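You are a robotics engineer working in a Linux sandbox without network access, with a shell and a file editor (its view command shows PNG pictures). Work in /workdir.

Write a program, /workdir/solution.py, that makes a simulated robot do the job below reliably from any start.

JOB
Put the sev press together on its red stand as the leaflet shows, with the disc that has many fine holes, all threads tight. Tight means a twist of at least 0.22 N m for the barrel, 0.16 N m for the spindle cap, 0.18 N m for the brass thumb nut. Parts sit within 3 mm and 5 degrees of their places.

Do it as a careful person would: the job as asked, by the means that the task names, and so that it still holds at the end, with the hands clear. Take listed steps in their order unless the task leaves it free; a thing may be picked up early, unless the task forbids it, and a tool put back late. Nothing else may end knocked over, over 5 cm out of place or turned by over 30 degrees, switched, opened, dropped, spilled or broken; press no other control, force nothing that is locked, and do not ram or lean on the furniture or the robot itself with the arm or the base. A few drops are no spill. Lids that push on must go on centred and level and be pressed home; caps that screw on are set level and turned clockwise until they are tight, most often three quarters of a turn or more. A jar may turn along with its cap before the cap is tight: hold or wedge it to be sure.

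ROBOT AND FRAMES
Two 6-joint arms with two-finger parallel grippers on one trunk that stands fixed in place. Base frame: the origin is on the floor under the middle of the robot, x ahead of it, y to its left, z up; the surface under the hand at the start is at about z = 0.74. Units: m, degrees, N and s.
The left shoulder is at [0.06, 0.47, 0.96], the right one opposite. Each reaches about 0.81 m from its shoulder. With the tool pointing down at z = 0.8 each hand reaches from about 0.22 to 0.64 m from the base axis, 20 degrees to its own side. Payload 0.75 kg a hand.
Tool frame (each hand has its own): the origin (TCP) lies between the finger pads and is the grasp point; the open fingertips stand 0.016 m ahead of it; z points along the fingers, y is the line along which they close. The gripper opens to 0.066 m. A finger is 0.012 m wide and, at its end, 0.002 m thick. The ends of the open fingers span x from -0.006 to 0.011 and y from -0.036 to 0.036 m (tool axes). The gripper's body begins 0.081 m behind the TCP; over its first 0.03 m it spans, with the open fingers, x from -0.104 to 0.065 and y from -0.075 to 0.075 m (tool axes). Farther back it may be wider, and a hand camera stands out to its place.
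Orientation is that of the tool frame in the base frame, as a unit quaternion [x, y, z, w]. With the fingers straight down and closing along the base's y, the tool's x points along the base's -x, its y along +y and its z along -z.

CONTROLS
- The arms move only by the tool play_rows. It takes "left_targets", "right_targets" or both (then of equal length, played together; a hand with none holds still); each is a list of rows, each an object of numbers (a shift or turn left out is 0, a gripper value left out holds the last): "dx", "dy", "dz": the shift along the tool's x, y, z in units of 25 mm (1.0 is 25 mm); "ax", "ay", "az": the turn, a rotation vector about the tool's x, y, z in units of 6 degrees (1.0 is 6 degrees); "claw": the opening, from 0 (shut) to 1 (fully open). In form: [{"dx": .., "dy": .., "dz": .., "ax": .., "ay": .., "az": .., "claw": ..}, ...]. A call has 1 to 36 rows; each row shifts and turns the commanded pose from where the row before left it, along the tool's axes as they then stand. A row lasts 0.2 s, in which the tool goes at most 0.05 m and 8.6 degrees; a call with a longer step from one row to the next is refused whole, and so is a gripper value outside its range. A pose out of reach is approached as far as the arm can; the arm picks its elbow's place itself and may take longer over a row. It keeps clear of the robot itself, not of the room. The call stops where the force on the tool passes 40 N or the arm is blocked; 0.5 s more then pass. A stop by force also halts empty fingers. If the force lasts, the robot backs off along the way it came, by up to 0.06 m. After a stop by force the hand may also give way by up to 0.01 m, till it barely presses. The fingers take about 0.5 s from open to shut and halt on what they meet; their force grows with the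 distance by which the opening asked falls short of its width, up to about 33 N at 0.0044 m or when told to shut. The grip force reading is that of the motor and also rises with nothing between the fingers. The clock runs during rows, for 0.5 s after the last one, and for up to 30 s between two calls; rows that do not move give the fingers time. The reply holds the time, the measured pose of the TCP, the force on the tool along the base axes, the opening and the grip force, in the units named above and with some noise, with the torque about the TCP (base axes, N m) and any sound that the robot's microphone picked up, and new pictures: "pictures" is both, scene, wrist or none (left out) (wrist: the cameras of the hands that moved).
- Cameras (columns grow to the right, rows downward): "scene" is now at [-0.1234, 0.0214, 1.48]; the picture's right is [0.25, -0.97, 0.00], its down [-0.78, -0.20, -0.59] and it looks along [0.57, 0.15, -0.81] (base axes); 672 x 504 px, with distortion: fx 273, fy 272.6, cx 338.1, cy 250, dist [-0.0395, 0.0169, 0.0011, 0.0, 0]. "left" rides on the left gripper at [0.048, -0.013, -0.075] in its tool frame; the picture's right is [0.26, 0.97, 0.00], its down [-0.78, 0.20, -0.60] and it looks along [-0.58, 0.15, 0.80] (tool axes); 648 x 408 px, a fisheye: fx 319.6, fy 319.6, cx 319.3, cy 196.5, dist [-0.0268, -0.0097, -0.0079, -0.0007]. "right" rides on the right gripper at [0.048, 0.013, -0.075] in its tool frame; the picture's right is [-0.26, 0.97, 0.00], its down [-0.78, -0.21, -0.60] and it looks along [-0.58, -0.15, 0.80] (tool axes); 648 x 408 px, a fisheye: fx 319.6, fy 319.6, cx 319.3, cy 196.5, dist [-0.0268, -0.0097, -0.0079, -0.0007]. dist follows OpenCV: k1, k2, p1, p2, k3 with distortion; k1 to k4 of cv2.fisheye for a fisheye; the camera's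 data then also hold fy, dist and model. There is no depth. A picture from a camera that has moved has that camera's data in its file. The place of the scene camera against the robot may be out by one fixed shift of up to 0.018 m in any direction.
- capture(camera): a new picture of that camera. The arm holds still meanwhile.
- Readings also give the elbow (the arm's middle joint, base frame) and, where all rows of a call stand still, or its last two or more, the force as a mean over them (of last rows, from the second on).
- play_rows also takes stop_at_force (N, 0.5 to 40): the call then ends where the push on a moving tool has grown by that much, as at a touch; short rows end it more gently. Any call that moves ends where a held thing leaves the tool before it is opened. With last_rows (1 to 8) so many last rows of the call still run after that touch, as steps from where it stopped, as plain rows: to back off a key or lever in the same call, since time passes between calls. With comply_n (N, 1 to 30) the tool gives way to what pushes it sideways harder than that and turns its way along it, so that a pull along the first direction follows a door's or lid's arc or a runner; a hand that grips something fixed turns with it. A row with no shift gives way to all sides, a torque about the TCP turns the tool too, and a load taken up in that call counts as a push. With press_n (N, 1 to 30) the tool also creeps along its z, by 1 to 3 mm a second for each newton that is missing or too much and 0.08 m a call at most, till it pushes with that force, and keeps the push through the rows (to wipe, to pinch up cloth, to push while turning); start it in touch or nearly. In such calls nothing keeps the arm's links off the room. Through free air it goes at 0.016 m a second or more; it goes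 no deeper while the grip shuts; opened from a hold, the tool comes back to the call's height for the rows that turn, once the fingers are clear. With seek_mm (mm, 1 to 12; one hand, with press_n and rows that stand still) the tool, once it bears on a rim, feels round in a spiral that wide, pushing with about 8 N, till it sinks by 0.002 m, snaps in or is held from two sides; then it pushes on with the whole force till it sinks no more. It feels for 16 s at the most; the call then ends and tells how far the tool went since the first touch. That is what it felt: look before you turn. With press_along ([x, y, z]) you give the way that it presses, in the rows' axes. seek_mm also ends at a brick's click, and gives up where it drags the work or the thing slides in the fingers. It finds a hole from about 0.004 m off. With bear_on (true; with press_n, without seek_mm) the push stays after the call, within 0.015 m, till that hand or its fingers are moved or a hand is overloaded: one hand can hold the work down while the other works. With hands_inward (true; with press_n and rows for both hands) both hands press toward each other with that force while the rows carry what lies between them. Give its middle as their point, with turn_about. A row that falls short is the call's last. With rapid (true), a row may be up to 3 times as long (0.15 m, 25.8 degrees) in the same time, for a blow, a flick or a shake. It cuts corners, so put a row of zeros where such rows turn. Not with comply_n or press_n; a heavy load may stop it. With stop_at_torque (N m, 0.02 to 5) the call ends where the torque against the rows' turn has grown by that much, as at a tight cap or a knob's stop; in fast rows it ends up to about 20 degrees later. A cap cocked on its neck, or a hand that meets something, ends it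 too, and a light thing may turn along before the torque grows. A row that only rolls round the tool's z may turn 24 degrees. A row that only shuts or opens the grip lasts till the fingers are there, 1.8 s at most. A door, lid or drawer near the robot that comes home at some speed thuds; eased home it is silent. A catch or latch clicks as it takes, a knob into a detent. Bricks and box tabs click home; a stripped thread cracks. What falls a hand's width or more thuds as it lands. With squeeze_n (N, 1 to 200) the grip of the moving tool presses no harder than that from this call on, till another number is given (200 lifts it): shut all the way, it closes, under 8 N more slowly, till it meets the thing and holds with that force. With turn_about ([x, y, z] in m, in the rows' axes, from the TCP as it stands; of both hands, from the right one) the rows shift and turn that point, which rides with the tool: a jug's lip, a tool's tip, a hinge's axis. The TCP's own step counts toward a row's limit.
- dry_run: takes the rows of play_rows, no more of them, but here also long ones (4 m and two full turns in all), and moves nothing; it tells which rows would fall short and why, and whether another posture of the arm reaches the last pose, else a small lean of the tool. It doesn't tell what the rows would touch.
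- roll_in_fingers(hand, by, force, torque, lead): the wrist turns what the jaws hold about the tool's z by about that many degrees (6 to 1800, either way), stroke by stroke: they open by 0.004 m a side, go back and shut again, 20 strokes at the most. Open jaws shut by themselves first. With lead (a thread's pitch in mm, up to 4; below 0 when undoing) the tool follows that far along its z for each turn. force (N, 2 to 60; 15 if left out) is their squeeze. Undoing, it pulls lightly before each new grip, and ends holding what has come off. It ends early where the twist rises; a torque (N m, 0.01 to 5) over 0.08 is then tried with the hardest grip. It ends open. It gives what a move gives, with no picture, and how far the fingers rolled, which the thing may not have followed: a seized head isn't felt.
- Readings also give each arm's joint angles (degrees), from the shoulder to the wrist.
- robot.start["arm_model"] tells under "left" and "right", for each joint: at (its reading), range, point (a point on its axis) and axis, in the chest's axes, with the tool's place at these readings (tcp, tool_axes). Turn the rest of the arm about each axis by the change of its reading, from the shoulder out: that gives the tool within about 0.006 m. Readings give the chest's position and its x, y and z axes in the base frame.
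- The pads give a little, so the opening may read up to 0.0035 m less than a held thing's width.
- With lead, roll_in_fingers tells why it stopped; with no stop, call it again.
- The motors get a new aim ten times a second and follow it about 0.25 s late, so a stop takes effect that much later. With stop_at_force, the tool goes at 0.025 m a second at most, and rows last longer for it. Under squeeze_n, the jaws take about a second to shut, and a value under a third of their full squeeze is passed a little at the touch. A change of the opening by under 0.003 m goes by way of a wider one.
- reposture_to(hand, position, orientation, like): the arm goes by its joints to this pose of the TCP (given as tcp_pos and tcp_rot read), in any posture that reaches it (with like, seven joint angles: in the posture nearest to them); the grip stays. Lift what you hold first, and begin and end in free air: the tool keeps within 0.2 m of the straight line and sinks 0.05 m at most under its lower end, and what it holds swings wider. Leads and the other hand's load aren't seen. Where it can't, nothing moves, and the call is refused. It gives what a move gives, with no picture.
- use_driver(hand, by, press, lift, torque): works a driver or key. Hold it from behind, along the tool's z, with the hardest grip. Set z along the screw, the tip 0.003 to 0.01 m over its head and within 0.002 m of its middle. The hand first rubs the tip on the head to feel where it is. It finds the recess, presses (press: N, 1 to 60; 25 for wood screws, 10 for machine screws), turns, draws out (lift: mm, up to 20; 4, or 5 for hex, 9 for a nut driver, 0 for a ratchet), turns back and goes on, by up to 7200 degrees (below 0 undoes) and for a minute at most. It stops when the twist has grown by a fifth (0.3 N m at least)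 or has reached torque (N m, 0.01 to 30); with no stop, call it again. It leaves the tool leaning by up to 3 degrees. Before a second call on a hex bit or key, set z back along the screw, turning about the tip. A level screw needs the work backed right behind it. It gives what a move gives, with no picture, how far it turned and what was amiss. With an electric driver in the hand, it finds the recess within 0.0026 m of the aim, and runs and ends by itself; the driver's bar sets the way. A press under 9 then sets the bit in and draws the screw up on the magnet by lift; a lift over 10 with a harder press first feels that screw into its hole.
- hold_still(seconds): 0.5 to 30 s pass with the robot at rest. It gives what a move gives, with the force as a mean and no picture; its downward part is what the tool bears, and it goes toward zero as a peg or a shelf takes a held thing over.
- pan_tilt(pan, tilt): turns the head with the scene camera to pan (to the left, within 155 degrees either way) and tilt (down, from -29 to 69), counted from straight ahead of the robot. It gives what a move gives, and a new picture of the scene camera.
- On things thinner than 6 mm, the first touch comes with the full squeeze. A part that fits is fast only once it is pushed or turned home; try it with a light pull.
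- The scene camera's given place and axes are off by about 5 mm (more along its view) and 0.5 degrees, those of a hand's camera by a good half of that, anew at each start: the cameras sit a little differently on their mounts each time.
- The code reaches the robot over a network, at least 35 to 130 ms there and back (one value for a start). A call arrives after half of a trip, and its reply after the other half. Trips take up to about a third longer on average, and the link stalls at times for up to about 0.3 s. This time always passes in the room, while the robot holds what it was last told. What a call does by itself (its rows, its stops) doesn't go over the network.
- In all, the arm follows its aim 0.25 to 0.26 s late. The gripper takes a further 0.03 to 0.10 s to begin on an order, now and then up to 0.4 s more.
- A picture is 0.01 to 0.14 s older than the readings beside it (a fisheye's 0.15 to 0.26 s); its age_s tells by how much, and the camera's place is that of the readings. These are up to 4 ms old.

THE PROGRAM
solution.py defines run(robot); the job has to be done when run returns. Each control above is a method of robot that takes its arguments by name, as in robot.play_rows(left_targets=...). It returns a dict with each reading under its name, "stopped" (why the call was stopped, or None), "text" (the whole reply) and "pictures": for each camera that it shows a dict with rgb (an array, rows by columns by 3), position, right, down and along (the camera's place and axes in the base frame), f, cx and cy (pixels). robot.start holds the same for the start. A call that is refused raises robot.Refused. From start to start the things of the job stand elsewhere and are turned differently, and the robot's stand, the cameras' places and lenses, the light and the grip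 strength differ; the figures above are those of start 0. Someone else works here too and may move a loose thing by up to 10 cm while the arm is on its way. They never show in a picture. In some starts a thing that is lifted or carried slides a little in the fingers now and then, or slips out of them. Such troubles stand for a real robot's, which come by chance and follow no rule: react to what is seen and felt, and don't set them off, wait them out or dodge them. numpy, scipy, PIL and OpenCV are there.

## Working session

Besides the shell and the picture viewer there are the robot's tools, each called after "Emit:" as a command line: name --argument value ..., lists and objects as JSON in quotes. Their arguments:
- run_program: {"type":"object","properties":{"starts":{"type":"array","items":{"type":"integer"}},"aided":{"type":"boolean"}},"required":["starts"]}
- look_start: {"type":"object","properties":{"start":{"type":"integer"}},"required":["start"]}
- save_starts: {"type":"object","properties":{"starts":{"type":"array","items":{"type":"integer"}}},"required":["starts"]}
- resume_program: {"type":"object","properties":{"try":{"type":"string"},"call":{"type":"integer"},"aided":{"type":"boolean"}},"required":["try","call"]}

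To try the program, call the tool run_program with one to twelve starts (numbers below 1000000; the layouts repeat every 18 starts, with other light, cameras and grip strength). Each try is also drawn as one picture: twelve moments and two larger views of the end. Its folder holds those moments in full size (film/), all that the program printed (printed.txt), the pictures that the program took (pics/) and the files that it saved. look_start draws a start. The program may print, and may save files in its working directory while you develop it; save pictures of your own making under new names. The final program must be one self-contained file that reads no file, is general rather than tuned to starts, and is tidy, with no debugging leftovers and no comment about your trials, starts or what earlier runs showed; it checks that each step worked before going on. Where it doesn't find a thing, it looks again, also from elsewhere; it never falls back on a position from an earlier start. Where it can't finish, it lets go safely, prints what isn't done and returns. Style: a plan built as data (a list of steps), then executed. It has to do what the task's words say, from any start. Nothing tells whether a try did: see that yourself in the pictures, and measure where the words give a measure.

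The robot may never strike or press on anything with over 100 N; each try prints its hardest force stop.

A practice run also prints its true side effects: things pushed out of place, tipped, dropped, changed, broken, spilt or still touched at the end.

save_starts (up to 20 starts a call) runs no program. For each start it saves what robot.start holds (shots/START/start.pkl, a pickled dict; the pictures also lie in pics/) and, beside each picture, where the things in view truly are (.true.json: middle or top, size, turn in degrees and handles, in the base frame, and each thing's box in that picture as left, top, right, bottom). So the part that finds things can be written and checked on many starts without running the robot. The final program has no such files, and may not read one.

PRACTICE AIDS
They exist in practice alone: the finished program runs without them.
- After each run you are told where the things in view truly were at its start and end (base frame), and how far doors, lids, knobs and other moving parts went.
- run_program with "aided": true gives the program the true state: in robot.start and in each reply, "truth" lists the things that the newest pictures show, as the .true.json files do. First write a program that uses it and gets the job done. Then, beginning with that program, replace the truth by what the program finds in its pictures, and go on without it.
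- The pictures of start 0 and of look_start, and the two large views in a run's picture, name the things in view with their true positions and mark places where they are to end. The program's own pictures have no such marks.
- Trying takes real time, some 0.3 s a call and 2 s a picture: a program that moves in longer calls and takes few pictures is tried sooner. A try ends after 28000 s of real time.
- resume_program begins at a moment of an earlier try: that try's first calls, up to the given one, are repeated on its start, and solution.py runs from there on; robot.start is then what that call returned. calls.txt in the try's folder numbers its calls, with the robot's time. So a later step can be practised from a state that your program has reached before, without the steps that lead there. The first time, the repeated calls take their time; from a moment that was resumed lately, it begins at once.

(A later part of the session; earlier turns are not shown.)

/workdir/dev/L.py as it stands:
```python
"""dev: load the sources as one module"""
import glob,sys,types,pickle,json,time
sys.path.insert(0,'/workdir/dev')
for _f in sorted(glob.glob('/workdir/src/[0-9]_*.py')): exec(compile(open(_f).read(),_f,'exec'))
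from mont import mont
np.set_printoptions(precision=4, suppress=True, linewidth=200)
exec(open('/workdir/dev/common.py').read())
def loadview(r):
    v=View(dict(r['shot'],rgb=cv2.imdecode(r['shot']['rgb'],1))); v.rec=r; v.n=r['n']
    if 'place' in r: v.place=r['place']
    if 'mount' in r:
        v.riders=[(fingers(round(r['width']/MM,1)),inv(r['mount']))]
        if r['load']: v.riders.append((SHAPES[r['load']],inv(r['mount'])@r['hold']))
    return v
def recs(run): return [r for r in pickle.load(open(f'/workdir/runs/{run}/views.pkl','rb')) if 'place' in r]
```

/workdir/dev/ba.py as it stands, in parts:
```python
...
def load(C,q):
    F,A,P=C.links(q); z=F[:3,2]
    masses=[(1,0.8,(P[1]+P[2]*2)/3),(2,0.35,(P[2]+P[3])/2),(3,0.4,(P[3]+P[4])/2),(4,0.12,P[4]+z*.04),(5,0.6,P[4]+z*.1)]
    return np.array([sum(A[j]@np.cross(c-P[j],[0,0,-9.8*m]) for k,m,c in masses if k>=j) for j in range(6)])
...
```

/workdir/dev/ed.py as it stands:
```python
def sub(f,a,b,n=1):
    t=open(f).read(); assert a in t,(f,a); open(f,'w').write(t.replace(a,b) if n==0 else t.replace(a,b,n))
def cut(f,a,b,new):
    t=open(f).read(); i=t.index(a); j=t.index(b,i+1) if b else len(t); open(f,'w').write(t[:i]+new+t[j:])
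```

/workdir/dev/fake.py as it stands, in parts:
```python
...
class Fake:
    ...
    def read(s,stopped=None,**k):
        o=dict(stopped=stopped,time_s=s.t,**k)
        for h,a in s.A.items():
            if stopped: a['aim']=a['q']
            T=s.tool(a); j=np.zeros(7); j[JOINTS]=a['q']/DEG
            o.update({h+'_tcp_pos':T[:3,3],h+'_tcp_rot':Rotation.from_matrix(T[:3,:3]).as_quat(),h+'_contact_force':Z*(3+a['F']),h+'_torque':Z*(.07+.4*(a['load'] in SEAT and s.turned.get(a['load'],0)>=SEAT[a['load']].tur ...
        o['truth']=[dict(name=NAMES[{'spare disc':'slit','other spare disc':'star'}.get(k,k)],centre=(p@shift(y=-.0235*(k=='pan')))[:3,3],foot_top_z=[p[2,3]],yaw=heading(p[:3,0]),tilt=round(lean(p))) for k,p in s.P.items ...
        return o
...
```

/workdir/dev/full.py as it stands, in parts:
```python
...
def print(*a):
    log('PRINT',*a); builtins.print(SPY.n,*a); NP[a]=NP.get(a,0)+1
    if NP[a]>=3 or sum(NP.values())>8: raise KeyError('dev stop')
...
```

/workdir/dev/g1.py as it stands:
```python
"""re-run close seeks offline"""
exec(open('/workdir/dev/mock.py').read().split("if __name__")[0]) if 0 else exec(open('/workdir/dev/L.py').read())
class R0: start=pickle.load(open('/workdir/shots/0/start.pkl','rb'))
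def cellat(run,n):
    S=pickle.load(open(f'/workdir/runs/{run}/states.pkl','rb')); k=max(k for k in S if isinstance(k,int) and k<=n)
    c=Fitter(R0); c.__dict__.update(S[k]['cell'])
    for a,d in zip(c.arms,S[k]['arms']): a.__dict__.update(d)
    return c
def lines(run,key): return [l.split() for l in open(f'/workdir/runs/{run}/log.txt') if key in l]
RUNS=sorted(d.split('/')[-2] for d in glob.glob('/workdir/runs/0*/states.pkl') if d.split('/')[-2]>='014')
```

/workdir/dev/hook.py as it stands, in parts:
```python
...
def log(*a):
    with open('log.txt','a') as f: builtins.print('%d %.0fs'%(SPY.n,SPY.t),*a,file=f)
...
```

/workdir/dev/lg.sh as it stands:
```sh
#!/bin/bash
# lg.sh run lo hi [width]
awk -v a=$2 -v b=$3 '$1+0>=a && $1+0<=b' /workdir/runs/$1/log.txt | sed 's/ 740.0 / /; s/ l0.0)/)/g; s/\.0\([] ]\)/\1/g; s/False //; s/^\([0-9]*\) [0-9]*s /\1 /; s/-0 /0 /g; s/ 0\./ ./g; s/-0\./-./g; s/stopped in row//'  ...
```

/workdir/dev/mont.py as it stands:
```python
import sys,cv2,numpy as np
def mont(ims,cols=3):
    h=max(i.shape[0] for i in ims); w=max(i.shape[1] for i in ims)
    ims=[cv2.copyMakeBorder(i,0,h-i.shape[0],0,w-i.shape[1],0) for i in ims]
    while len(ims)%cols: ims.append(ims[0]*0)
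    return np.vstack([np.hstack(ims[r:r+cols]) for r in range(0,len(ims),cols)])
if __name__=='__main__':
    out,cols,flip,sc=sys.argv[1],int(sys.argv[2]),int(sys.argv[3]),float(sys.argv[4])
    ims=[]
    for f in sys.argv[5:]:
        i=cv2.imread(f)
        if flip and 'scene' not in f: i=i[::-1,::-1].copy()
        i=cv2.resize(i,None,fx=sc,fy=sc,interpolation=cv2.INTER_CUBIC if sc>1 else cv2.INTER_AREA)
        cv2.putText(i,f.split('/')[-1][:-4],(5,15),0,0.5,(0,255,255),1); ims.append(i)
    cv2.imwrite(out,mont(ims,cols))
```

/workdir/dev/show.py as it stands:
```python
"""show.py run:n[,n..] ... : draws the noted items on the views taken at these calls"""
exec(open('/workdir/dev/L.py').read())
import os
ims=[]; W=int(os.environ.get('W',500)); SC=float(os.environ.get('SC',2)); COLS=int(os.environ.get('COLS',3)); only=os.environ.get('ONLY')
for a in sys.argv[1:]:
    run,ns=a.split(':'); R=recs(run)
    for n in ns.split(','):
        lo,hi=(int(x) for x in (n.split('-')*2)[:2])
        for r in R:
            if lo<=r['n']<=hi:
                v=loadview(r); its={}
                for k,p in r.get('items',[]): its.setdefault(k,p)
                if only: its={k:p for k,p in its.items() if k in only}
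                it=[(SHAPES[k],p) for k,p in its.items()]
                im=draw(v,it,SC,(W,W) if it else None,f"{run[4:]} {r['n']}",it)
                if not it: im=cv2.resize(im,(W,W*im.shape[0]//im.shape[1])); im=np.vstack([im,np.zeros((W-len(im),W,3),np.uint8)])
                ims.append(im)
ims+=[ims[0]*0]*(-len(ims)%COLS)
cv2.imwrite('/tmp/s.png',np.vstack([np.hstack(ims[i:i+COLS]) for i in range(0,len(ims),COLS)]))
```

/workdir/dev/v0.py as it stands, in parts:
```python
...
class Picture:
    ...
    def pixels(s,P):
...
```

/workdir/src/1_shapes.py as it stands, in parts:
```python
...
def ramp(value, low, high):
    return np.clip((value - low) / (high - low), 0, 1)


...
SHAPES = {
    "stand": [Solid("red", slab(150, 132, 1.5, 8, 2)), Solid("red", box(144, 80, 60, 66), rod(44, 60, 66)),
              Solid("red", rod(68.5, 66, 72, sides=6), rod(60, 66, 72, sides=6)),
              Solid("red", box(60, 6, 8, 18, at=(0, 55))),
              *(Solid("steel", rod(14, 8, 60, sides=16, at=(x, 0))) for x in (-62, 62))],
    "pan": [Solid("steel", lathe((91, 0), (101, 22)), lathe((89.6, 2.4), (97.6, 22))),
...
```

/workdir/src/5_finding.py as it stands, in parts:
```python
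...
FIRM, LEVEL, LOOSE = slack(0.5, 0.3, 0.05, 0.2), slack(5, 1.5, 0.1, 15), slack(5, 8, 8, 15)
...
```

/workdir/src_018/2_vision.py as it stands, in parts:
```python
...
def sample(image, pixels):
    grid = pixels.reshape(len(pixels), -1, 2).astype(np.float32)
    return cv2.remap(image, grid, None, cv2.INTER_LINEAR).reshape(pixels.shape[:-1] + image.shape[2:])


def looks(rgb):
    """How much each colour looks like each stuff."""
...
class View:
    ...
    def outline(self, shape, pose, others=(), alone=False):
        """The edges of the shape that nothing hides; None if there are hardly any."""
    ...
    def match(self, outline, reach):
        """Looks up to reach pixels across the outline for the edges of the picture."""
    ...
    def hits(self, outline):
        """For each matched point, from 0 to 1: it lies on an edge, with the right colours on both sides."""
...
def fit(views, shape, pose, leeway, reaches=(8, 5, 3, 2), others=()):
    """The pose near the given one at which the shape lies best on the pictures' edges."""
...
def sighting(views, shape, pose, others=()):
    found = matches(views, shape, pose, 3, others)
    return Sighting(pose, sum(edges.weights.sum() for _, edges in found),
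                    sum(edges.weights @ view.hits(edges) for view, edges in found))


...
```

Emit:
run_program --starts '[5,6,14,15,16,3]' --aided true

```text
start 5: the program ran to its end; ended at 360 s after 173 calls; force stops 0; side effects: none; picture: runs/019_start5/film.png
truly, at the start (base frame, m): press stand middle [0.427, 0.194, 0.776], turned -90.0 degrees; catch pan middle [0.463, 0.565, 0.755], turned 164.0 degrees; six-sided ring middle [0.389, 0.05, 0.752], turned -90.0 degrees; fine-holed disc middle [0.318, 0.475, 0.759], turned -93.0 degrees; piston middle [0.394, -0.03, 0.76], turned -90.0 degrees; cross handle middle [0.363, -0.101, 0.751], turned -166.0 degrees; barrel middle [0.569, -0.069, 0.784], turned 15.0 degrees; spindle cap middle [0.432, -0.198, 0.784], turned -151.0 degrees; brass thumb nut middle [0.319, 0.192, 0.749], turned -48.0 degrees; grey tray middle [0.389, -0.025, 0.748], turned -90.0 degrees; slit disc middle [0.314, 0.397, 0.759], turned -93.0 degrees; green tray middle [0.39, 0.472, 0.749], turned -93.0 degrees; leaflet middle [0.671, 0.194, 0.873], turned -91.0 degrees; star disc middle [0.321, 0.553, 0.759], turned -93.0 degrees
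truly, at the end (base frame, m): press stand middle [0.427, 0.194, 0.776], turned -90.0 degrees; catch pan middle [0.463, 0.565, 0.755], turned 164.0 degrees; six-sided ring middle [0.427, 0.193, 0.814], turned -90.0 degrees; fine-holed disc middle [0.426, 0.192, 0.811], turned -127.0 degrees; piston middle [0.394, -0.03, 0.76], turned -90.0 degrees; cross handle middle [0.363, -0.101, 0.751], turned -166.0 degrees; barrel middle [0.569, -0.069, 0.784], turned 15.0 degrees; spindle cap middle [0.432, -0.198, 0.784], turned -151.0 degrees; brass thumb nut middle [0.319, 0.192, 0.749], turned -48.0 degrees; star disc middle [0.321, 0.553, 0.759], turned -93.0 degrees; folded yellow t-shirt middle [0.433, -0.509, 0.77], turned -89.0 degrees; green tray middle [0.39, 0.472, 0.749], turned -93.0 degrees; folded yellow t-shirt middle [0.437, -0.505, 0.75], turned -91.0 degrees; slit disc middle [0.314, 0.397, 0.759], turned -93.0 degrees; blue basket middle [0.664, -0.538, 0.757], turned 0.0 degrees
135 Trouble: test drop; trying again.
170 The sev press is put together.

start 6: the program ran to its end; ended at 309 s after 142 calls; force stops 0; side effects: none; picture: runs/019_start6/film.png
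truly, at the start (base frame, m): press stand middle [0.484, 0.169, 0.776], turned -117.0 degrees; catch pan middle [0.5, 0.426, 0.755], turned 118.0 degrees; six-sided ring middle [0.308, 0.083, 0.748], turned -107.0 degrees; fine-holed disc middle [0.367, 0.415, 0.759], turned -90.0 degrees; piston middle [0.371, -0.125, 0.76], turned -82.0 degrees; cross handle middle [0.306, 0.21, 0.747], turned 86.0 degrees; barrel middle [0.415, -0.017, 0.788], turned -39.0 degrees; spindle cap middle [0.578, -0.244, 0.784], turned 126.0 degrees; brass thumb nut middle [0.467, -0.165, 0.753], turned -32.0 degrees; slit disc middle [0.367, 0.337, 0.759], turned -90.0 degrees; grey tray middle [0.439, -0.075, 0.748], turned -90.0 degrees; green tray middle [0.439, 0.415, 0.749], turned -90.0 degrees; leaflet middle [0.722, 0.19, 0.873], turned -93.0 degrees; star disc middle [0.367, 0.493, 0.759], turned -90.0 degrees
truly, at the end (base frame, m): press stand middle [0.484, 0.169, 0.776], turned -117.0 degrees; catch pan middle [0.5, 0.426, 0.755], turned 118.0 degrees; six-sided ring middle [0.485, 0.169, 0.814], turned -117.0 degrees; fine-holed disc middle [0.484, 0.175, 0.82], turned -121.0 degrees; piston middle [0.371, -0.125, 0.76], turned -82.0 degrees; cross handle middle [0.306, 0.21, 0.747], turned 86.0 degrees; barrel middle [0.415, -0.017, 0.788], turned -39.0 degrees; spindle cap middle [0.578, -0.244, 0.784], turned 126.0 degrees; brass thumb nut middle [0.467, -0.165, 0.753], turned -32.0 degrees; star disc middle [0.367, 0.493, 0.759], turned -90.0 degrees; folded yellow t-shirt middle [0.483, -0.559, 0.77], turned -89.0 degrees; folded yellow t-shirt middle [0.487, -0.555, 0.75], turned -91.0 degrees; green tray middle [0.439, 0.415, 0.749], turned -90.0 degrees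; slit disc middle [0.367, 0.337, 0.759], turned -90.0 degrees
129 Trouble: test drop; trying again.
139 The sev press is put together.

start 14: the program ran to its end; ended at 348 s after 172 calls; force stops 0; side effects: none; picture: runs/019_start14/film.png
truly, at the start (base frame, m): press stand middle [0.473, 0.18, 0.776], turned -174.0 degrees; catch pan middle [0.478, 0.453, 0.755], turned 8.0 degrees; six-sided ring middle [0.439, 0.0, 0.752], turned -90.0 degrees; fine-holed disc middle [0.367, 0.405, 0.759], turned -82.0 degrees; piston middle [0.293, -0.151, 0.756], turned 71.0 degrees; cross handle middle [0.364, -0.03, 0.76], turned -90.0 degrees; barrel middle [0.518, -0.026, 0.788], turned 80.0 degrees; spindle cap middle [0.463, -0.116, 0.788], turned -90.0 degrees; brass thumb nut middle [0.348, 0.133, 0.749], turned 2.0 degrees; grey tray middle [0.439, -0.075, 0.748], turned -90.0 degrees; slit disc middle [0.378, 0.328, 0.759], turned -82.0 degrees; leaflet middle [0.722, 0.12, 0.873], turned -98.0 degrees
truly, at the end (base frame, m): press stand middle [0.473, 0.18, 0.776], turned -174.0 degrees; catch pan middle [0.478, 0.453, 0.755], turned 8.0 degrees; six-sided ring middle [0.472, 0.18, 0.814], turned -114.0 degrees; fine-holed disc middle [0.472, 0.18, 0.811], turned -92.0 degrees; piston middle [0.293, -0.151, 0.756], turned 71.0 degrees; cross handle middle [0.364, -0.03, 0.76], turned -90.0 degrees; barrel middle [0.518, -0.026, 0.788], turned 80.0 degrees; spindle cap middle [0.463, -0.116, 0.788], turned -90.0 degrees; brass thumb nut middle [0.348, 0.133, 0.749], turned 2.0 degrees; star disc middle [0.355, 0.482, 0.759], turned -82.0 degrees; folded yellow t-shirt middle [0.483, -0.559, 0.77], turned -89.0 degrees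; folded yellow t-shirt middle [0.487, -0.555, 0.75], turned -91.0 degrees; green tray middle [0.438, 0.415, 0.749], turned -82.0 degrees; slit disc middle [0.378, 0.328, 0.759], turned -82.0 degrees
133 Trouble: test drop; trying again.
169 The sev press is put together.

start 15: the program ran to its end; ended at 1253 s after 542 calls; force stops 0; side effects: none; picture: runs/019_start15/film.png
truly, at the start (base frame, m): press stand middle [0.363, 0.216, 0.776], turned 39.0 degrees; catch pan middle [0.43, 0.428, 0.755], turned 17.0 degrees; six-sided ring middle [0.368, 0.051, 0.752], turned -91.0 degrees; fine-holed disc middle [0.322, 0.46, 0.759], turned -87.0 degrees; piston middle [0.541, -0.079, 0.756], turned 34.0 degrees; cross handle middle [0.293, 0.022, 0.76], turned -91.0 degrees; barrel middle [0.292, -0.208, 0.784], turned -162.0 degrees; spindle cap middle [0.378, -0.098, 0.788], turned 103.0 degrees; brass thumb nut middle [0.431, -0.205, 0.749], turned -80.0 degrees; grey tray middle [0.368, -0.024, 0.748], turned -91.0 degrees; slit disc middle [0.326, 0.382, 0.759], turned -87.0 degrees; leaflet middle [0.652, 0.256, 0.873], turned -87.0 degrees; green tray middle [0.394, 0.463, 0.749], turned -87.0 degrees; star disc middle [0.319, 0.538, 0.759], turned -87.0 degrees
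truly, at the end (base frame, m): press stand middle [0.363, 0.216, 0.776], turned 39.0 degrees; catch pan middle [0.43, 0.428, 0.755], turned 17.0 degrees; six-sided ring middle [0.362, 0.216, 0.814], turned -80.0 degrees; fine-holed disc middle [0.322, 0.46, 0.759], turned -87.0 degrees; piston middle [0.541, -0.079, 0.756], turned 34.0 degrees; cross handle middle [0.293, 0.022, 0.76], turned -91.0 degrees; barrel middle [0.292, -0.208, 0.784], turned -162.0 degrees; spindle cap middle [0.378, -0.098, 0.788], turned 103.0 degrees; brass thumb nut middle [0.431, -0.205, 0.749], turned -80.0 degrees; slit disc middle [0.326, 0.382, 0.759], turned -87.0 degrees; star disc middle [0.319, 0.538, 0.759], turned -87.0 degrees; green tray middle [0.394, 0.463, 0.749], turned -87.0 degrees; folded yellow t-shirt middle [0.433, -0.509, 0.77], turned -89.0 degrees; folded yellow t-shirt middle [0.437, -0.505, 0.75], turned -91.0 degrees; leaflet middle [0.652, 0.256, 0.873], turned -87.0 degrees; blue basket middle [0.664, -0.538, 0.757], turned 0.0 degrees
306 Trouble: the disc is not to be found; trying again.
424 Trouble: the disc is not to be found; trying again.
542 Trouble: the disc is not to be found; trying again.
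arry_out
    print(f"Trouble: {trouble}; trying again.")
    ~~~~~^^^^^^^^^^^^^^^^^^^^^^^^^^^^^^^^^^^^^^
  File "solution.py", line 2099, in print
    if NP[a]>=3 or sum(NP.values())>8: raise KeyError('dev stop')
                                       ^^^^^^^^^^^^^^^^^^^^^^^^^^
KeyError: 'dev stop'

start 16: the program ran to its end; ended at 435 s after 208 calls; force stops 0; side effects: none; picture: runs/019_start16/film.png
truly, at the start (base frame, m): press stand middle [0.376, 0.222, 0.776], turned -120.0 degrees; catch pan middle [0.413, 0.537, 0.755], turned 17.0 degrees; six-sided ring middle [0.538, -0.041, 0.748], turned -180.0 degrees; fine-holed disc middle [0.311, 0.472, 0.759], turned -73.0 degrees; piston middle [0.463, 0.034, 0.76], turned -141.0 degrees; cross handle middle [0.386, -0.015, 0.751], turned 84.0 degrees; barrel middle [0.27, -0.198, 0.784], turned -61.0 degrees; spindle cap middle [0.459, -0.095, 0.788], turned -90.0 degrees; brass thumb nut middle [0.47, -0.199, 0.749], turned -173.0 degrees; grey tray middle [0.389, -0.025, 0.748], turned -90.0 degrees; slit disc middle [0.335, 0.398, 0.759], turned -73.0 degrees; leaflet middle [0.666, 0.254, 0.873], turned -84.0 degrees; green tray middle [0.38, 0.494, 0.749], turned -73.0 degrees; star disc middle [0.288, 0.546, 0.759], turned -73.0 degrees
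truly, at the end (base frame, m): press stand middle [0.376, 0.222, 0.776], turned -120.0 degrees; catch pan middle [0.413, 0.537, 0.755], turned 17.0 degrees; six-sided ring middle [0.375, 0.222, 0.814], turned 0.0 degrees; fine-holed disc middle [0.375, 0.221, 0.811], turned -119.0 degrees; piston middle [0.461, 0.034, 0.76], turned -141.0 degrees; cross handle middle [0.384, -0.015, 0.751], turned 84.0 degrees; barrel middle [0.27, -0.198, 0.784], turned -61.0 degrees; spindle cap middle [0.458, -0.095, 0.788], turned -90.0 degrees; brass thumb nut middle [0.47, -0.199, 0.749], turned -173.0 degrees; star disc middle [0.288, 0.546, 0.759], turned -73.0 degrees; folded yellow t-shirt middle [0.433, -0.509, 0.77], turned -89.0 degrees; green tray middle [0.38, 0.494, 0.749], turned -73.0 degrees; folded yellow t-shirt middle [0.437, -0.505, 0.75], turned -91.0 degrees; slit disc middle [0.335, 0.398, 0.759], turned -73.0 degrees; blue basket middle [0.664, -0.538, 0.757], turned 0.0 degrees
173 Trouble: test drop; trying again.
205 The sev press is put together.

start 3: the program ran to its end; ended at 397 s after 198 calls; force stops 0; side effects: none; picture: runs/019_start3/film.png
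truly, at the start (base frame, m): press stand middle [0.474, 0.069, 0.776], turned -131.0 degrees; catch pan middle [0.498, 0.362, 0.755], turned 37.0 degrees; six-sided ring middle [0.326, 0.102, 0.748], turned -83.0 degrees; fine-holed disc middle [0.376, 0.313, 0.759], turned -89.0 degrees; piston middle [0.619, -0.248, 0.756], turned 150.0 degrees; cross handle middle [0.402, -0.25, 0.751], turned -25.0 degrees; barrel middle [0.514, -0.11, 0.788], turned -90.0 degrees; spindle cap middle [0.352, -0.359, 0.784], turned -53.0 degrees; brass thumb nut middle [0.296, -0.009, 0.749], turned 144.0 degrees; grey tray middle [0.439, -0.175, 0.748], turned -90.0 degrees; slit disc middle [0.377, 0.235, 0.759], turned -89.0 degrees; green tray middle [0.448, 0.314, 0.749], turned -89.0 degrees; star disc middle [0.375, 0.391, 0.759], turned -89.0 degrees
truly, at the end (base frame, m): press stand middle [0.474, 0.069, 0.776], turned -132.0 degrees; catch pan middle [0.498, 0.362, 0.755], turned 37.0 degrees; six-sided ring middle [0.475, 0.069, 0.814], turned -71.0 degrees; fine-holed disc middle [0.475, 0.069, 0.811], turned -149.0 degrees; piston middle [0.619, -0.248, 0.756], turned 150.0 degrees; cross handle middle [0.402, -0.25, 0.751], turned -25.0 degrees; barrel middle [0.514, -0.11, 0.788], turned -90.0 degrees; spindle cap middle [0.352, -0.359, 0.784], turned -53.0 degrees; brass thumb nut middle [0.296, -0.009, 0.749], turned 144.0 degrees; star disc middle [0.375, 0.391, 0.759], turned -89.0 degrees; folded yellow t-shirt middle [0.483, -0.659, 0.77], turned -89.0 degrees; folded yellow t-shirt middle [0.487, -0.655, 0.75], turned -91.0 degrees; green tray middle [0.448, 0.314, 0.749], turned -89.0 degrees; slit disc middle [0.377, 0.235, 0.759], turned -89.0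 degrees
73 Trouble: the ring is no longer where it was; trying again.
163 Trouble: test drop; trying again.
195 The sev press is put together.
```

```bash
cd /workdir && export OPENBLAS_NUM_THREADS=1 && for r in 5 6 14 16 3; do echo == $r; grep -A100 "test drop" runs/019_start$r/log.txt | grep -E "MEASURE|advance|seek" | cut -c1-130; done; echo; dev/lg.sh 019_start15 180 230 130; dev/lg.sh 019_start3 60 90 130;  W=330 SC=2 COLS=4 python3 dev/show.py 019_start6:137-139 019_start15:189-193 019_start3:67-73
```

```text
== 5
145 319s MEASURE disc 0.69/44 (0.0 0.0 75.0 y-104.9 l35.0) true (6.0 -1.0 60.0 y-40.0 t35)
164 339s advance left -13.5 [-0.5 0.6 -13.5 | 0.1 0.1 0.0] P 3.4 
170 349s MEASURE disc 0.78/44 (0.0 0.0 70.0 y-104.9 l0.0) true (2.0 -1.0 70.0 y-37.0 t0)
173 360s CPU {'travel': 4, 'calibrate': 19, 'put_down': 0, 'review': 3, 'seek': 56, 'survey': 54, 'close_views': 2, 'find_press': 
== 6
139 300s MEASURE disc 0.65/44 (-0.0 0.0 70.0 y100.0 l0.0) true (-5.3 -2.7 55.0 y-4.0 t46)
142 309s CPU {'travel': 3, 'calibrate': 17, 'put_down': 0, 'review': 4, 'seek': 53, 'survey': 53, 'close_views': 1, 'find_press': 
== 14
143 308s MEASURE disc 0.67/44 (-0.0 -0.0 75.0 y-140.3 l35.0) true (3.7 -3.4 59.0 y78.0 t34)
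163 329s advance left -10.6 [0.2 -0.4 -10.6 | 0.1 0.4 0.0] P 4.3 
169 339s MEASURE disc 0.80/44 (0.0 0.0 70.0 y-140.3 l0.0) true (1.0 -0.1 70.0 y82.0 t0)
172 348s CPU {'travel': 4, 'calibrate': 18, 'put_down': 0, 'review': 3, 'seek': 59, 'survey': 57, 'close_views': 2, 'find_press': 
== 16
183 399s MEASURE disc 0.69/44 (0.0 0.0 75.0 y-145.0 l28.0) true (2.0 -3.5 62.0 y4.0 t26)
199 416s advance left -9.2 [0.5 0.1 -9.2 | 0.1 0.2 -0.0] P 8.0 
205 426s MEASURE disc 0.80/44 (0.0 -0.0 70.0 y-145.0 l0.0) true (1.4 -0.4 70.0 y1.0 t0)
208 435s CPU {'travel': 4, 'calibrate': 20, 'put_down': 0, 'review': 3, 'seek': 50, 'survey': 50, 'close_views': 2, 'find_press': 
== 3
173 364s MEASURE disc 0.71/44 (-0.0 0.0 75.0 y139.8 l35.0) true (-3.7 -3.3 59.0 y-22.0 t35)
189 380s advance left -10.1 [1.9 -0.2 -10.1 | 0.6 -0.4 0.1] P 4.0 
195 388s MEASURE disc 0.80/44 (0.0 0.0 70.0 y139.8 l0.0) true (-0.7 0.7 70.0 y-17.0 t0)
198 397s CPU {'travel': 4, 'calibrate': 20, 'put_down': 0, 'review': 6, 'seek': 71, 'survey': 56, 'close_views': 2, 'find_press': 

202 seek disc 11 36 .41/1 (123.4 214.1 20.1 y-39.4) true (121.7 215.4 18 y-126 t0)
202 seek disc 11 36 .00/0 (-421.5 63.8 -739.7 y-39.5) true (121.7 215.4 18 y-126 t0)
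224 seek disc 10 36 .62/18 (122.7 212.9 20.1 y-37.1) true (121.7 215.4 18 y-126 t0)
224 seek disc 10 36 .00/0 (-421.5 63.8 -739.7 y-39.5) true (121.7 215.4 18 y-126 t0)
224 SURVEY [] stand[0 0 0  leaflet[7.3 -5 2.1  green tray[3.8 1 3.1  grey tray[-1.2 -3.1 -.3  barrel[-3.6 -2.7 .1  cap[-1 -.4 -.2 
224 MARK cal
228 seek disc 2 1 .34/-4 (124.3 214 20 y-35.1) true (121.7 215.4 18 y-126 t0)
228 seek disc 2 9 .34/-4 (124.3 214 20 y-35.1) true (121.7 215.4 18 y-126 t0)
61 seek disc 11 36 .97/36 (-119 -233.8 16.8 y128.5) true (-119.9 -234 18 y42 t0)
61 seek spare disc 11 36 .94/33 (-62.3 -182.6 16.9 y134.0) true (-61.6 -182.1 18 y42 t0)
61 seek other spare disc 11 36 .94/31 (-177.4 -286.9 16.6 y128.6) true (-178.1 -286 18 y42 t0)
61 seek ring 11 36 .78/69 (73 -133.2 .1 y168.7) true (72.2 -133.3 0 y48 t0)
61 seek barrel 11 36 .62/32 (109.2 148.7 3.6 y135.9) true (108.9 147.6 4 y41 t0)
61 seek cap 11 36 .67/38 (402 191.6 .1 y130.7) true (403.1 188.7 0 y78 t0)
61 seek handle 11 36 .76/64 (287.6 156.5 3.4 y-73.9) true (288 154.9 4 y106 t0)
61 seek pan 11 36 .60/45 (-240.2 -199.5 7.2 y168.1) true (-241.8 -197.1 4 y168 t0)
61 seek piston 11 36 .78/35 (141.5 318.3 .1 y131.1) true (144.1 317.4 0 y-79 t0)
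61 seek nut 11 36 .75/17 (177.1 -82 0 y123.8) true (175.6 -83.2 0 y-85 t0)
61 SURVEY [] stand[0 0 0  leaflet[5.9 .1 -1.5  green tray[1.5 -.4 -1  grey tray[3.7 .8 -.2  disc[-.4 -.8 -1.2  spare disc[-2.8 156
61 MARK cal
65 press 2 .78/413 [-.1 0 0 | 0 0 -0] true (474 69 y-131.0)
69 seek ring 2 1 .71/89 (73.1 -133.2 .2 y167.8) true (72.2 -133.3 0 y48 t0)
69 PICK left ring tilt (-10, 0) eff .07 open 66 (320.7 103.4 740.1 y36.7)
71 confirm ring .61 [0.7 .1 -.5 | 0 0 .2]
73 PRINT Trouble: the ring is no longer where it was; trying again.
80 press 2 .74/410 [0.2 -.1 0 | 0 0 -0] true (474 69 y-131.0)
84 seek ring 2 1 .26/-23 (100.2 -116.9 24 y119.9 l81.5) true (121.6 -95.7 0 y43 t0)
84 seek ring 2 9 .79/78 (122.4 -94.5 0 y163.4) true (121.6 -95.7 0 y43 t0)
88 seek ring 2 1 .73/93 (123 -95.5 .5 y163.0) true (121.6 -95.7 0 y43 t0)
88 PICK left ring tilt (-10, 0) eff .07 open 66 (316.5 41 740.4 y31.9)
90 confirm ring .58 [1.1 -.4 -1.1 | 0 0 .5]
```

View /tmp/s.png

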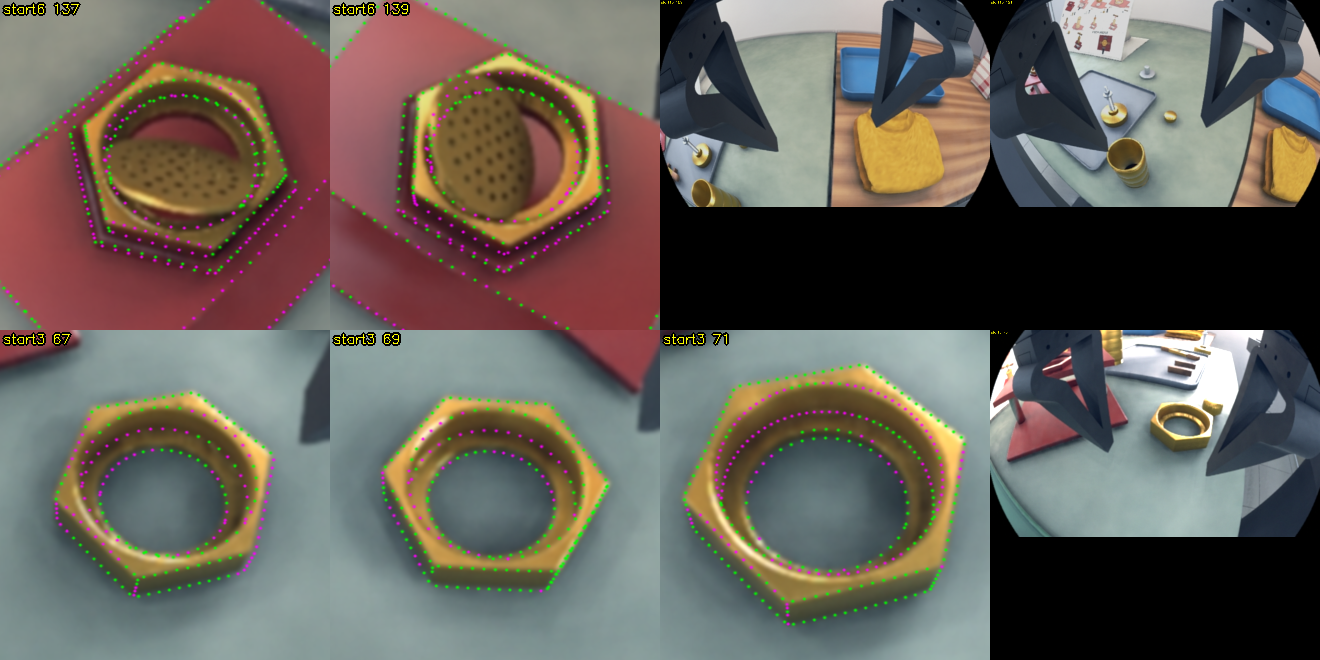

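```bash
cd /workdir && export OPENBLAS_NUM_THREADS=1 && grep "seek.* disc" runs/019_start15/log.txt | head -8 | cut -c1-130; W=330 SC=2 COLS=4 python3 dev/show.py 019_start15:226-228,147-153; cp /tmp/s.png /tmp/s1.png; python3 - <<'E'
exec(open('/workdir/dev/g1.py').read())
R=recs('019_start15')
ims=[cv2.imdecode(r['shot']['rgb'],1)[::-1,::-1,::-1] for r in R if r['n'] in (226,228)]
a=cv2.imread('/tmp/s1.png')[:330,:1296]
cv2.imwrite('/tmp/s.png',np.vstack([a,np.hstack(ims)]))
E
```

```text
61 145s seek disc 11 36 0.60/13 (169.7 276.1 20.5 y-42.7 l0.0) true (121.7 215.4 18.0 y-126.0 t0)
61 145s seek disc 11 36 0.00/0 (-421.7 63.5 -739.7 y-39.4 l0.0) true (121.7 215.4 18.0 y-126.0 t0)
61 145s seek spare disc 11 36 0.49/8 (-99.8 -128.1 19.7 y-36.6 l12.7) true (75.7 152.3 18.0 y-126.0 t0)
61 145s seek spare disc 11 36 0.00/0 (-421.7 63.5 -739.7 y-39.4 l0.0) true (75.7 152.3 18.0 y-126.0 t0)
61 145s seek other spare disc 11 36 0.49/8 (-99.8 -128.1 19.7 y-36.6 l12.7) true (168.4 277.9 18.0 y-126.0 t0)
61 145s seek other spare disc 11 36 0.00/0 (-421.7 63.5 -739.7 y-39.4 l0.0) true (168.4 277.9 18.0 y-126.0 t0)
83 220s seek spare disc 10 36 0.44/3 (75.2 150.8 19.6 y-40.0 l0.0) true (75.7 152.3 18.0 y-126.0 t0)
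83 220s seek spare disc 10 36 0.00/0 (-421.7 63.5 -739.7 y-39.4 l0.0) true (75.7 152.3 18.0 y-126.0 t0)
```

View /tmp/s.png

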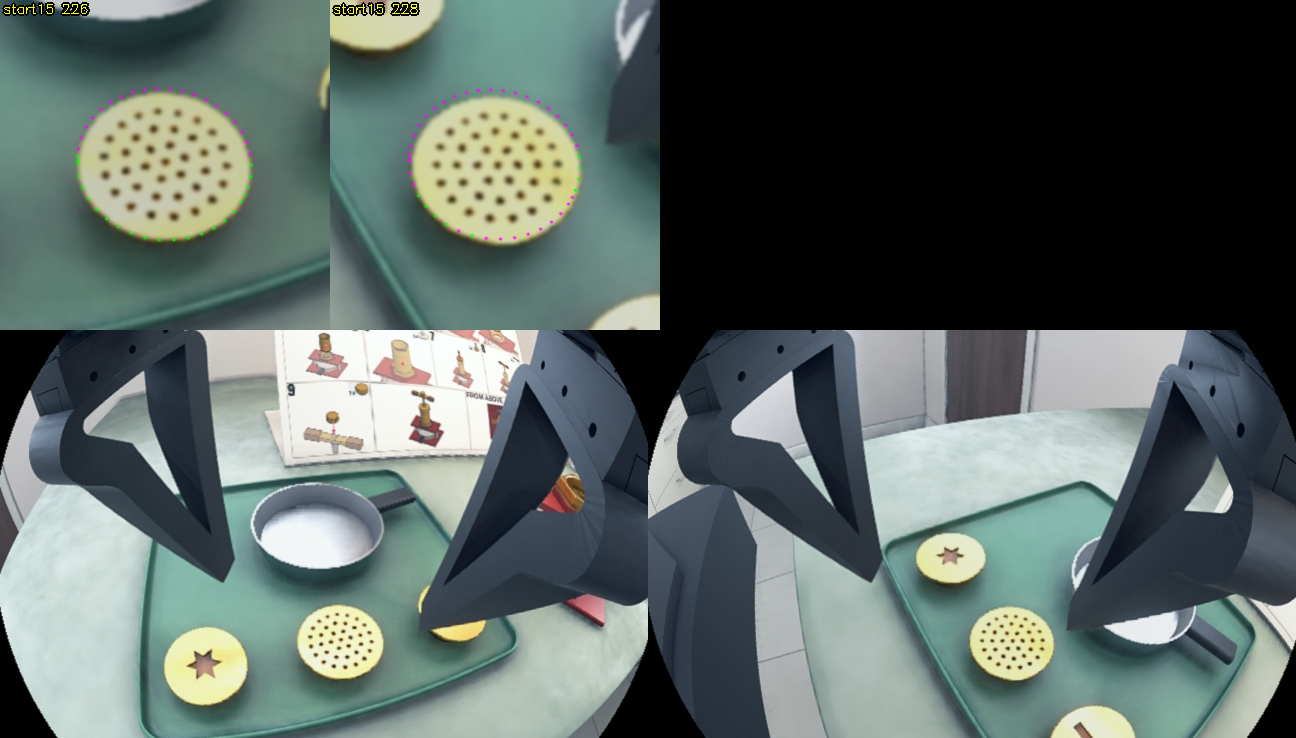

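```bash
cd /workdir && export OPENBLAS_NUM_THREADS=1 && cat dev/L.py && cat > dev/reg.py <<'E'
"""share of noted items in stored views, with the highlights stretched by several amounts"""
exec(open('/workdir/dev/g1.py').read())
KS=(0,.01,.02,.035); out={}
for run in RUNS[int(sys.argv[1])::2]:
    cnt={}
    for r in recs(run):
        for k,p in r.get('items',[])[:1]:
            cnt[k]=cnt.get(k,0)+1
            if cnt[k]>5 or r['side']=='scene': continue
            v=loadview(r); raw=cv2.imdecode(r['shot']['rgb'],1).astype(np.float32); g=v.white/240; row=[]
            for K in KS:
                v.rgb=cv2.GaussianBlur(raw+K*np.maximum(0,raw-180)**2,(0,0),.7)*g; v.white=(240+K*3600)*g; v.maps={}
                row.append(sighting([v],SHAPES[k],fit([v],SHAPES[k],p,LEVEL)).share)
            out.setdefault(k,[]).append(row+[int(run[9:])])
pickle.dump(out,open('/tmp/reg%s.pkl'%sys.argv[1],'wb'))
E
python3 dev/reg.py 0 & python3 dev/reg.py 1; wait; python3 - <<'E'
import pickle,numpy as np
np.set_printoptions(precision=2,suppress=True)
a,b=[pickle.load(open('/tmp/reg%d.pkl'%i,'rb')) for i in (0,1)]
for k in a:
    x=np.array(a[k]+b.get(k,[])); x=x[x[:,:4].max(1)>.4]
    print(k,len(x),x[:,:4].mean(0),np.percentile(x[:,:4],10,axis=0),x[x[:,4]==15,:4].mean(0) if (x[:,4]==15).any() else '')
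E
```

```text
"""dev: load the sources as one module"""
import glob,sys,types,pickle,json,time
sys.path.insert(0,'/workdir/dev')
for _f in sorted(glob.glob('/workdir/src/[0-9]_*.py')): exec(compile(open(_f).read(),_f,'exec'))
from mont import mont
np.set_printoptions(precision=4, suppress=True, linewidth=200)
exec(open('/workdir/dev/common.py').read())
def loadview(r):
    v=View(dict(r['shot'],rgb=cv2.imdecode(r['shot']['rgb'],1))); v.rec=r; v.n=r['n']
    if 'place' in r: v.place=r['place']
    if 'mount' in r:
        v.riders=[(fingers(round(r['width']/MM,1)),inv(r['mount']))]
        if r['load']: v.riders.append((SHAPES[r['load']],inv(r['mount'])@r['hold']))
    return v
def recs(run): return [r for r in pickle.load(open(f'/workdir/runs/{run}/views.pkl','rb')) if 'place' in r]
stand 150 [0.81 0.81 0.81 0.81] [0.73 0.73 0.74 0.72] [0.8  0.81 0.81 0.81]
pan 126 [0.71 0.71 0.71 0.71] [0.58 0.58 0.57 0.58] 
ring 130 [0.69 0.69 0.68 0.68] [0.56 0.56 0.55 0.55] [0.65 0.66 0.67 0.66]
disc 129 [0.89 0.88 0.87 0.85] [0.81 0.8  0.76 0.68] [0.45 0.47 0.42 0.36]
barrel 83 [0.56 0.57 0.57 0.57] [0.46 0.45 0.46 0.47] 
piston 65 [0.7  0.69 0.69 0.68] [0.61 0.6  0.6  0.59] 
cap 53 [0.71 0.71 0.7  0.7 ] [0.56 0.57 0.57 0.56] 
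handle 50 [0.75 0.76 0.75 0.76] [0.65 0.65 0.65 0.67] 
nut 50 [0.74 0.74 0.73 0.72] [0.61 0.59 0.6  0.57] 
```

```bash
cd /workdir && export OPENBLAS_NUM_THREADS=1 && python3 - <<'E'
exec(open('/workdir/dev/g1.py').read())
np.set_printoptions(precision=2)
R=recs('019_start15')
for r in R:
  if r['n'] in (226,228):
    v=loadview(r); k,p=r['items'][0]; raw=cv2.imdecode(r['shot']['rgb'],1)
    p=fit([v],SHAPES[k],p,LEVEL); o=v.match(v.outline(SHAPES[k],p),3); h=v.hits(o)
    print(v.white/240,np.percentile(raw.max(2),[50,85,99,99.9]))
    for i in range(0,len(h),6):
        c=sample(raw,np.stack([o.pixels[i:i+1]+s*o.normals[i] for s in (-4,4)]))[:,0]
        print(o.flanks[:,i],c.tolist(),looks(c*v.white/240)['brass'],'%.1f %.2f %.2f'%(o.misses[i],o.strengths[i],h[i]))
E
```

```text
0.821917808219178 [151. 225. 254. 255.]
['' 'brass'] [[93, 125, 118], [240, 244, 193]] [0. 0.] 2.1 0.07 0.00
['' 'brass'] [[97, 129, 124], [241, 245, 196]] [0. 0.] 2.0 0.06 0.01
['brass' ''] [[243, 246, 184], [103, 118, 112]] [0.17 0.  ] -0.1 0.30 1.00
['' 'brass'] [[124, 154, 144], [241, 244, 182]] [0.   0.18] 0.6 0.26 1.00
['brass' ''] [[243, 245, 189], [116, 144, 132]] [0.08 0.  ] -1.2 0.14 0.60
['brass' ''] [[242, 245, 216], [84, 100, 95]] [0. 0.] -0.2 0.08 0.45
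['' 'brass'] [[61, 76, 69], [241, 241, 163]] [0.   0.51] 0.7 0.85 1.00
['' 'brass'] [[56, 70, 62], [241, 244, 186]] [0.   0.11] 0.2 0.29 1.00
0.9230769230769231 [127. 201. 235. 238.]
['' 'brass'] [[113, 150, 144], [231, 235, 181]] [0.   0.08] 1.0 0.13 0.12
['' 'brass'] [[115, 153, 146], [229, 233, 184]] [0.   0.01] 1.2 0.07 0.00
['' 'brass'] [[55, 67, 62], [231, 230, 174]] [0.   0.15] 1.6 0.23 0.10
['brass' ''] [[230, 227, 146], [115, 147, 143]] [0.68 0.  ] -1.3 0.70 0.58
['brass' ''] [[230, 235, 171], [107, 141, 137]] [0.25 0.  ] -1.3 0.38 0.30
['' 'brass'] [[103, 136, 132], [230, 233, 182]] [0.   0.04] 1.2 0.08 0.03
['' 'brass'] [[121, 165, 153], [230, 234, 180]] [0.   0.09] 1.3 0.12 0.06
```

```bash
cd /workdir && export OPENBLAS_NUM_THREADS=1 && python3 - <<'E'
exec(open('/workdir/dev/ed.py').read())
f='dev/reg.py'
sub(f,'KS=(0,.01,.02,.035)','''_looks=looks
def looks(rgb):
    o=_looks(rgb); red, green, blue = np.moveaxis(np.log(rgb + 12), -1, 0)
    o['brass']=ramp((green-blue)*(1+K*ramp(rgb[...,0],150,200)),.22,.5)*ramp(red-green,-.2,0); return o
KS=(0,.4,.7,1)''')
cut(f,'v.rgb=cv2.Gauss','v.maps={}','')
E
python3 dev/reg.py 0 & python3 dev/reg.py 1; wait; cat > dev/regsum.py <<'E'
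import pickle,numpy as np
np.set_printoptions(precision=2,suppress=True)
a,b=[pickle.load(open('/tmp/reg%d.pkl'%i,'rb')) for i in (0,1)]
for k in a:
    x=np.array(a[k]+b.get(k,[])); x=x[x[:,:4].max(1)>.4]
    print(k,len(x),x[:,:4].mean(0),np.percentile(x[:,:4],5,axis=0),(x[:,:4]-x[:,:1]).min(0),x[x[:,4]==15,:4].mean(0) if (x[:,4]==15).any() else '')
E
python3 dev/regsum.py
```

```text
stand 150 [0.81 0.81 0.81 0.81] [0.71 0.71 0.71 0.71] [ 0.   -0.01 -0.01 -0.01] [0.8 0.8 0.8 0.8]
pan 126 [0.71 0.7  0.7  0.7 ] [0.54 0.54 0.54 0.54] [ 0.   -0.07 -0.09 -0.09] 
ring 130 [0.69 0.7  0.7  0.7 ] [0.51 0.53 0.53 0.53] [ 0.   -0.01 -0.01 -0.01] [0.65 0.68 0.69 0.69]
disc 130 [0.88 0.89 0.9  0.9 ] [0.57 0.6  0.65 0.66] [ 0.   -0.01 -0.01 -0.02] [0.4  0.54 0.61 0.62]
barrel 82 [0.56 0.57 0.58 0.58] [0.43 0.46 0.46 0.47] [ 0.   -0.08 -0.07 -0.03] 
piston 65 [0.7 0.7 0.7 0.7] [0.6 0.6 0.6 0.6] [0. 0. 0. 0.] 
cap 53 [0.71 0.71 0.71 0.71] [0.55 0.56 0.57 0.57] [ 0.   -0.01 -0.01 -0.02] 
handle 50 [0.75 0.76 0.76 0.76] [0.59 0.62 0.63 0.63] [ 0.   -0.01 -0.01 -0.02] 
nut 50 [0.74 0.75 0.75 0.75] [0.57 0.57 0.58 0.58] [ 0.   -0.03 -0.03 -0.03] 
```

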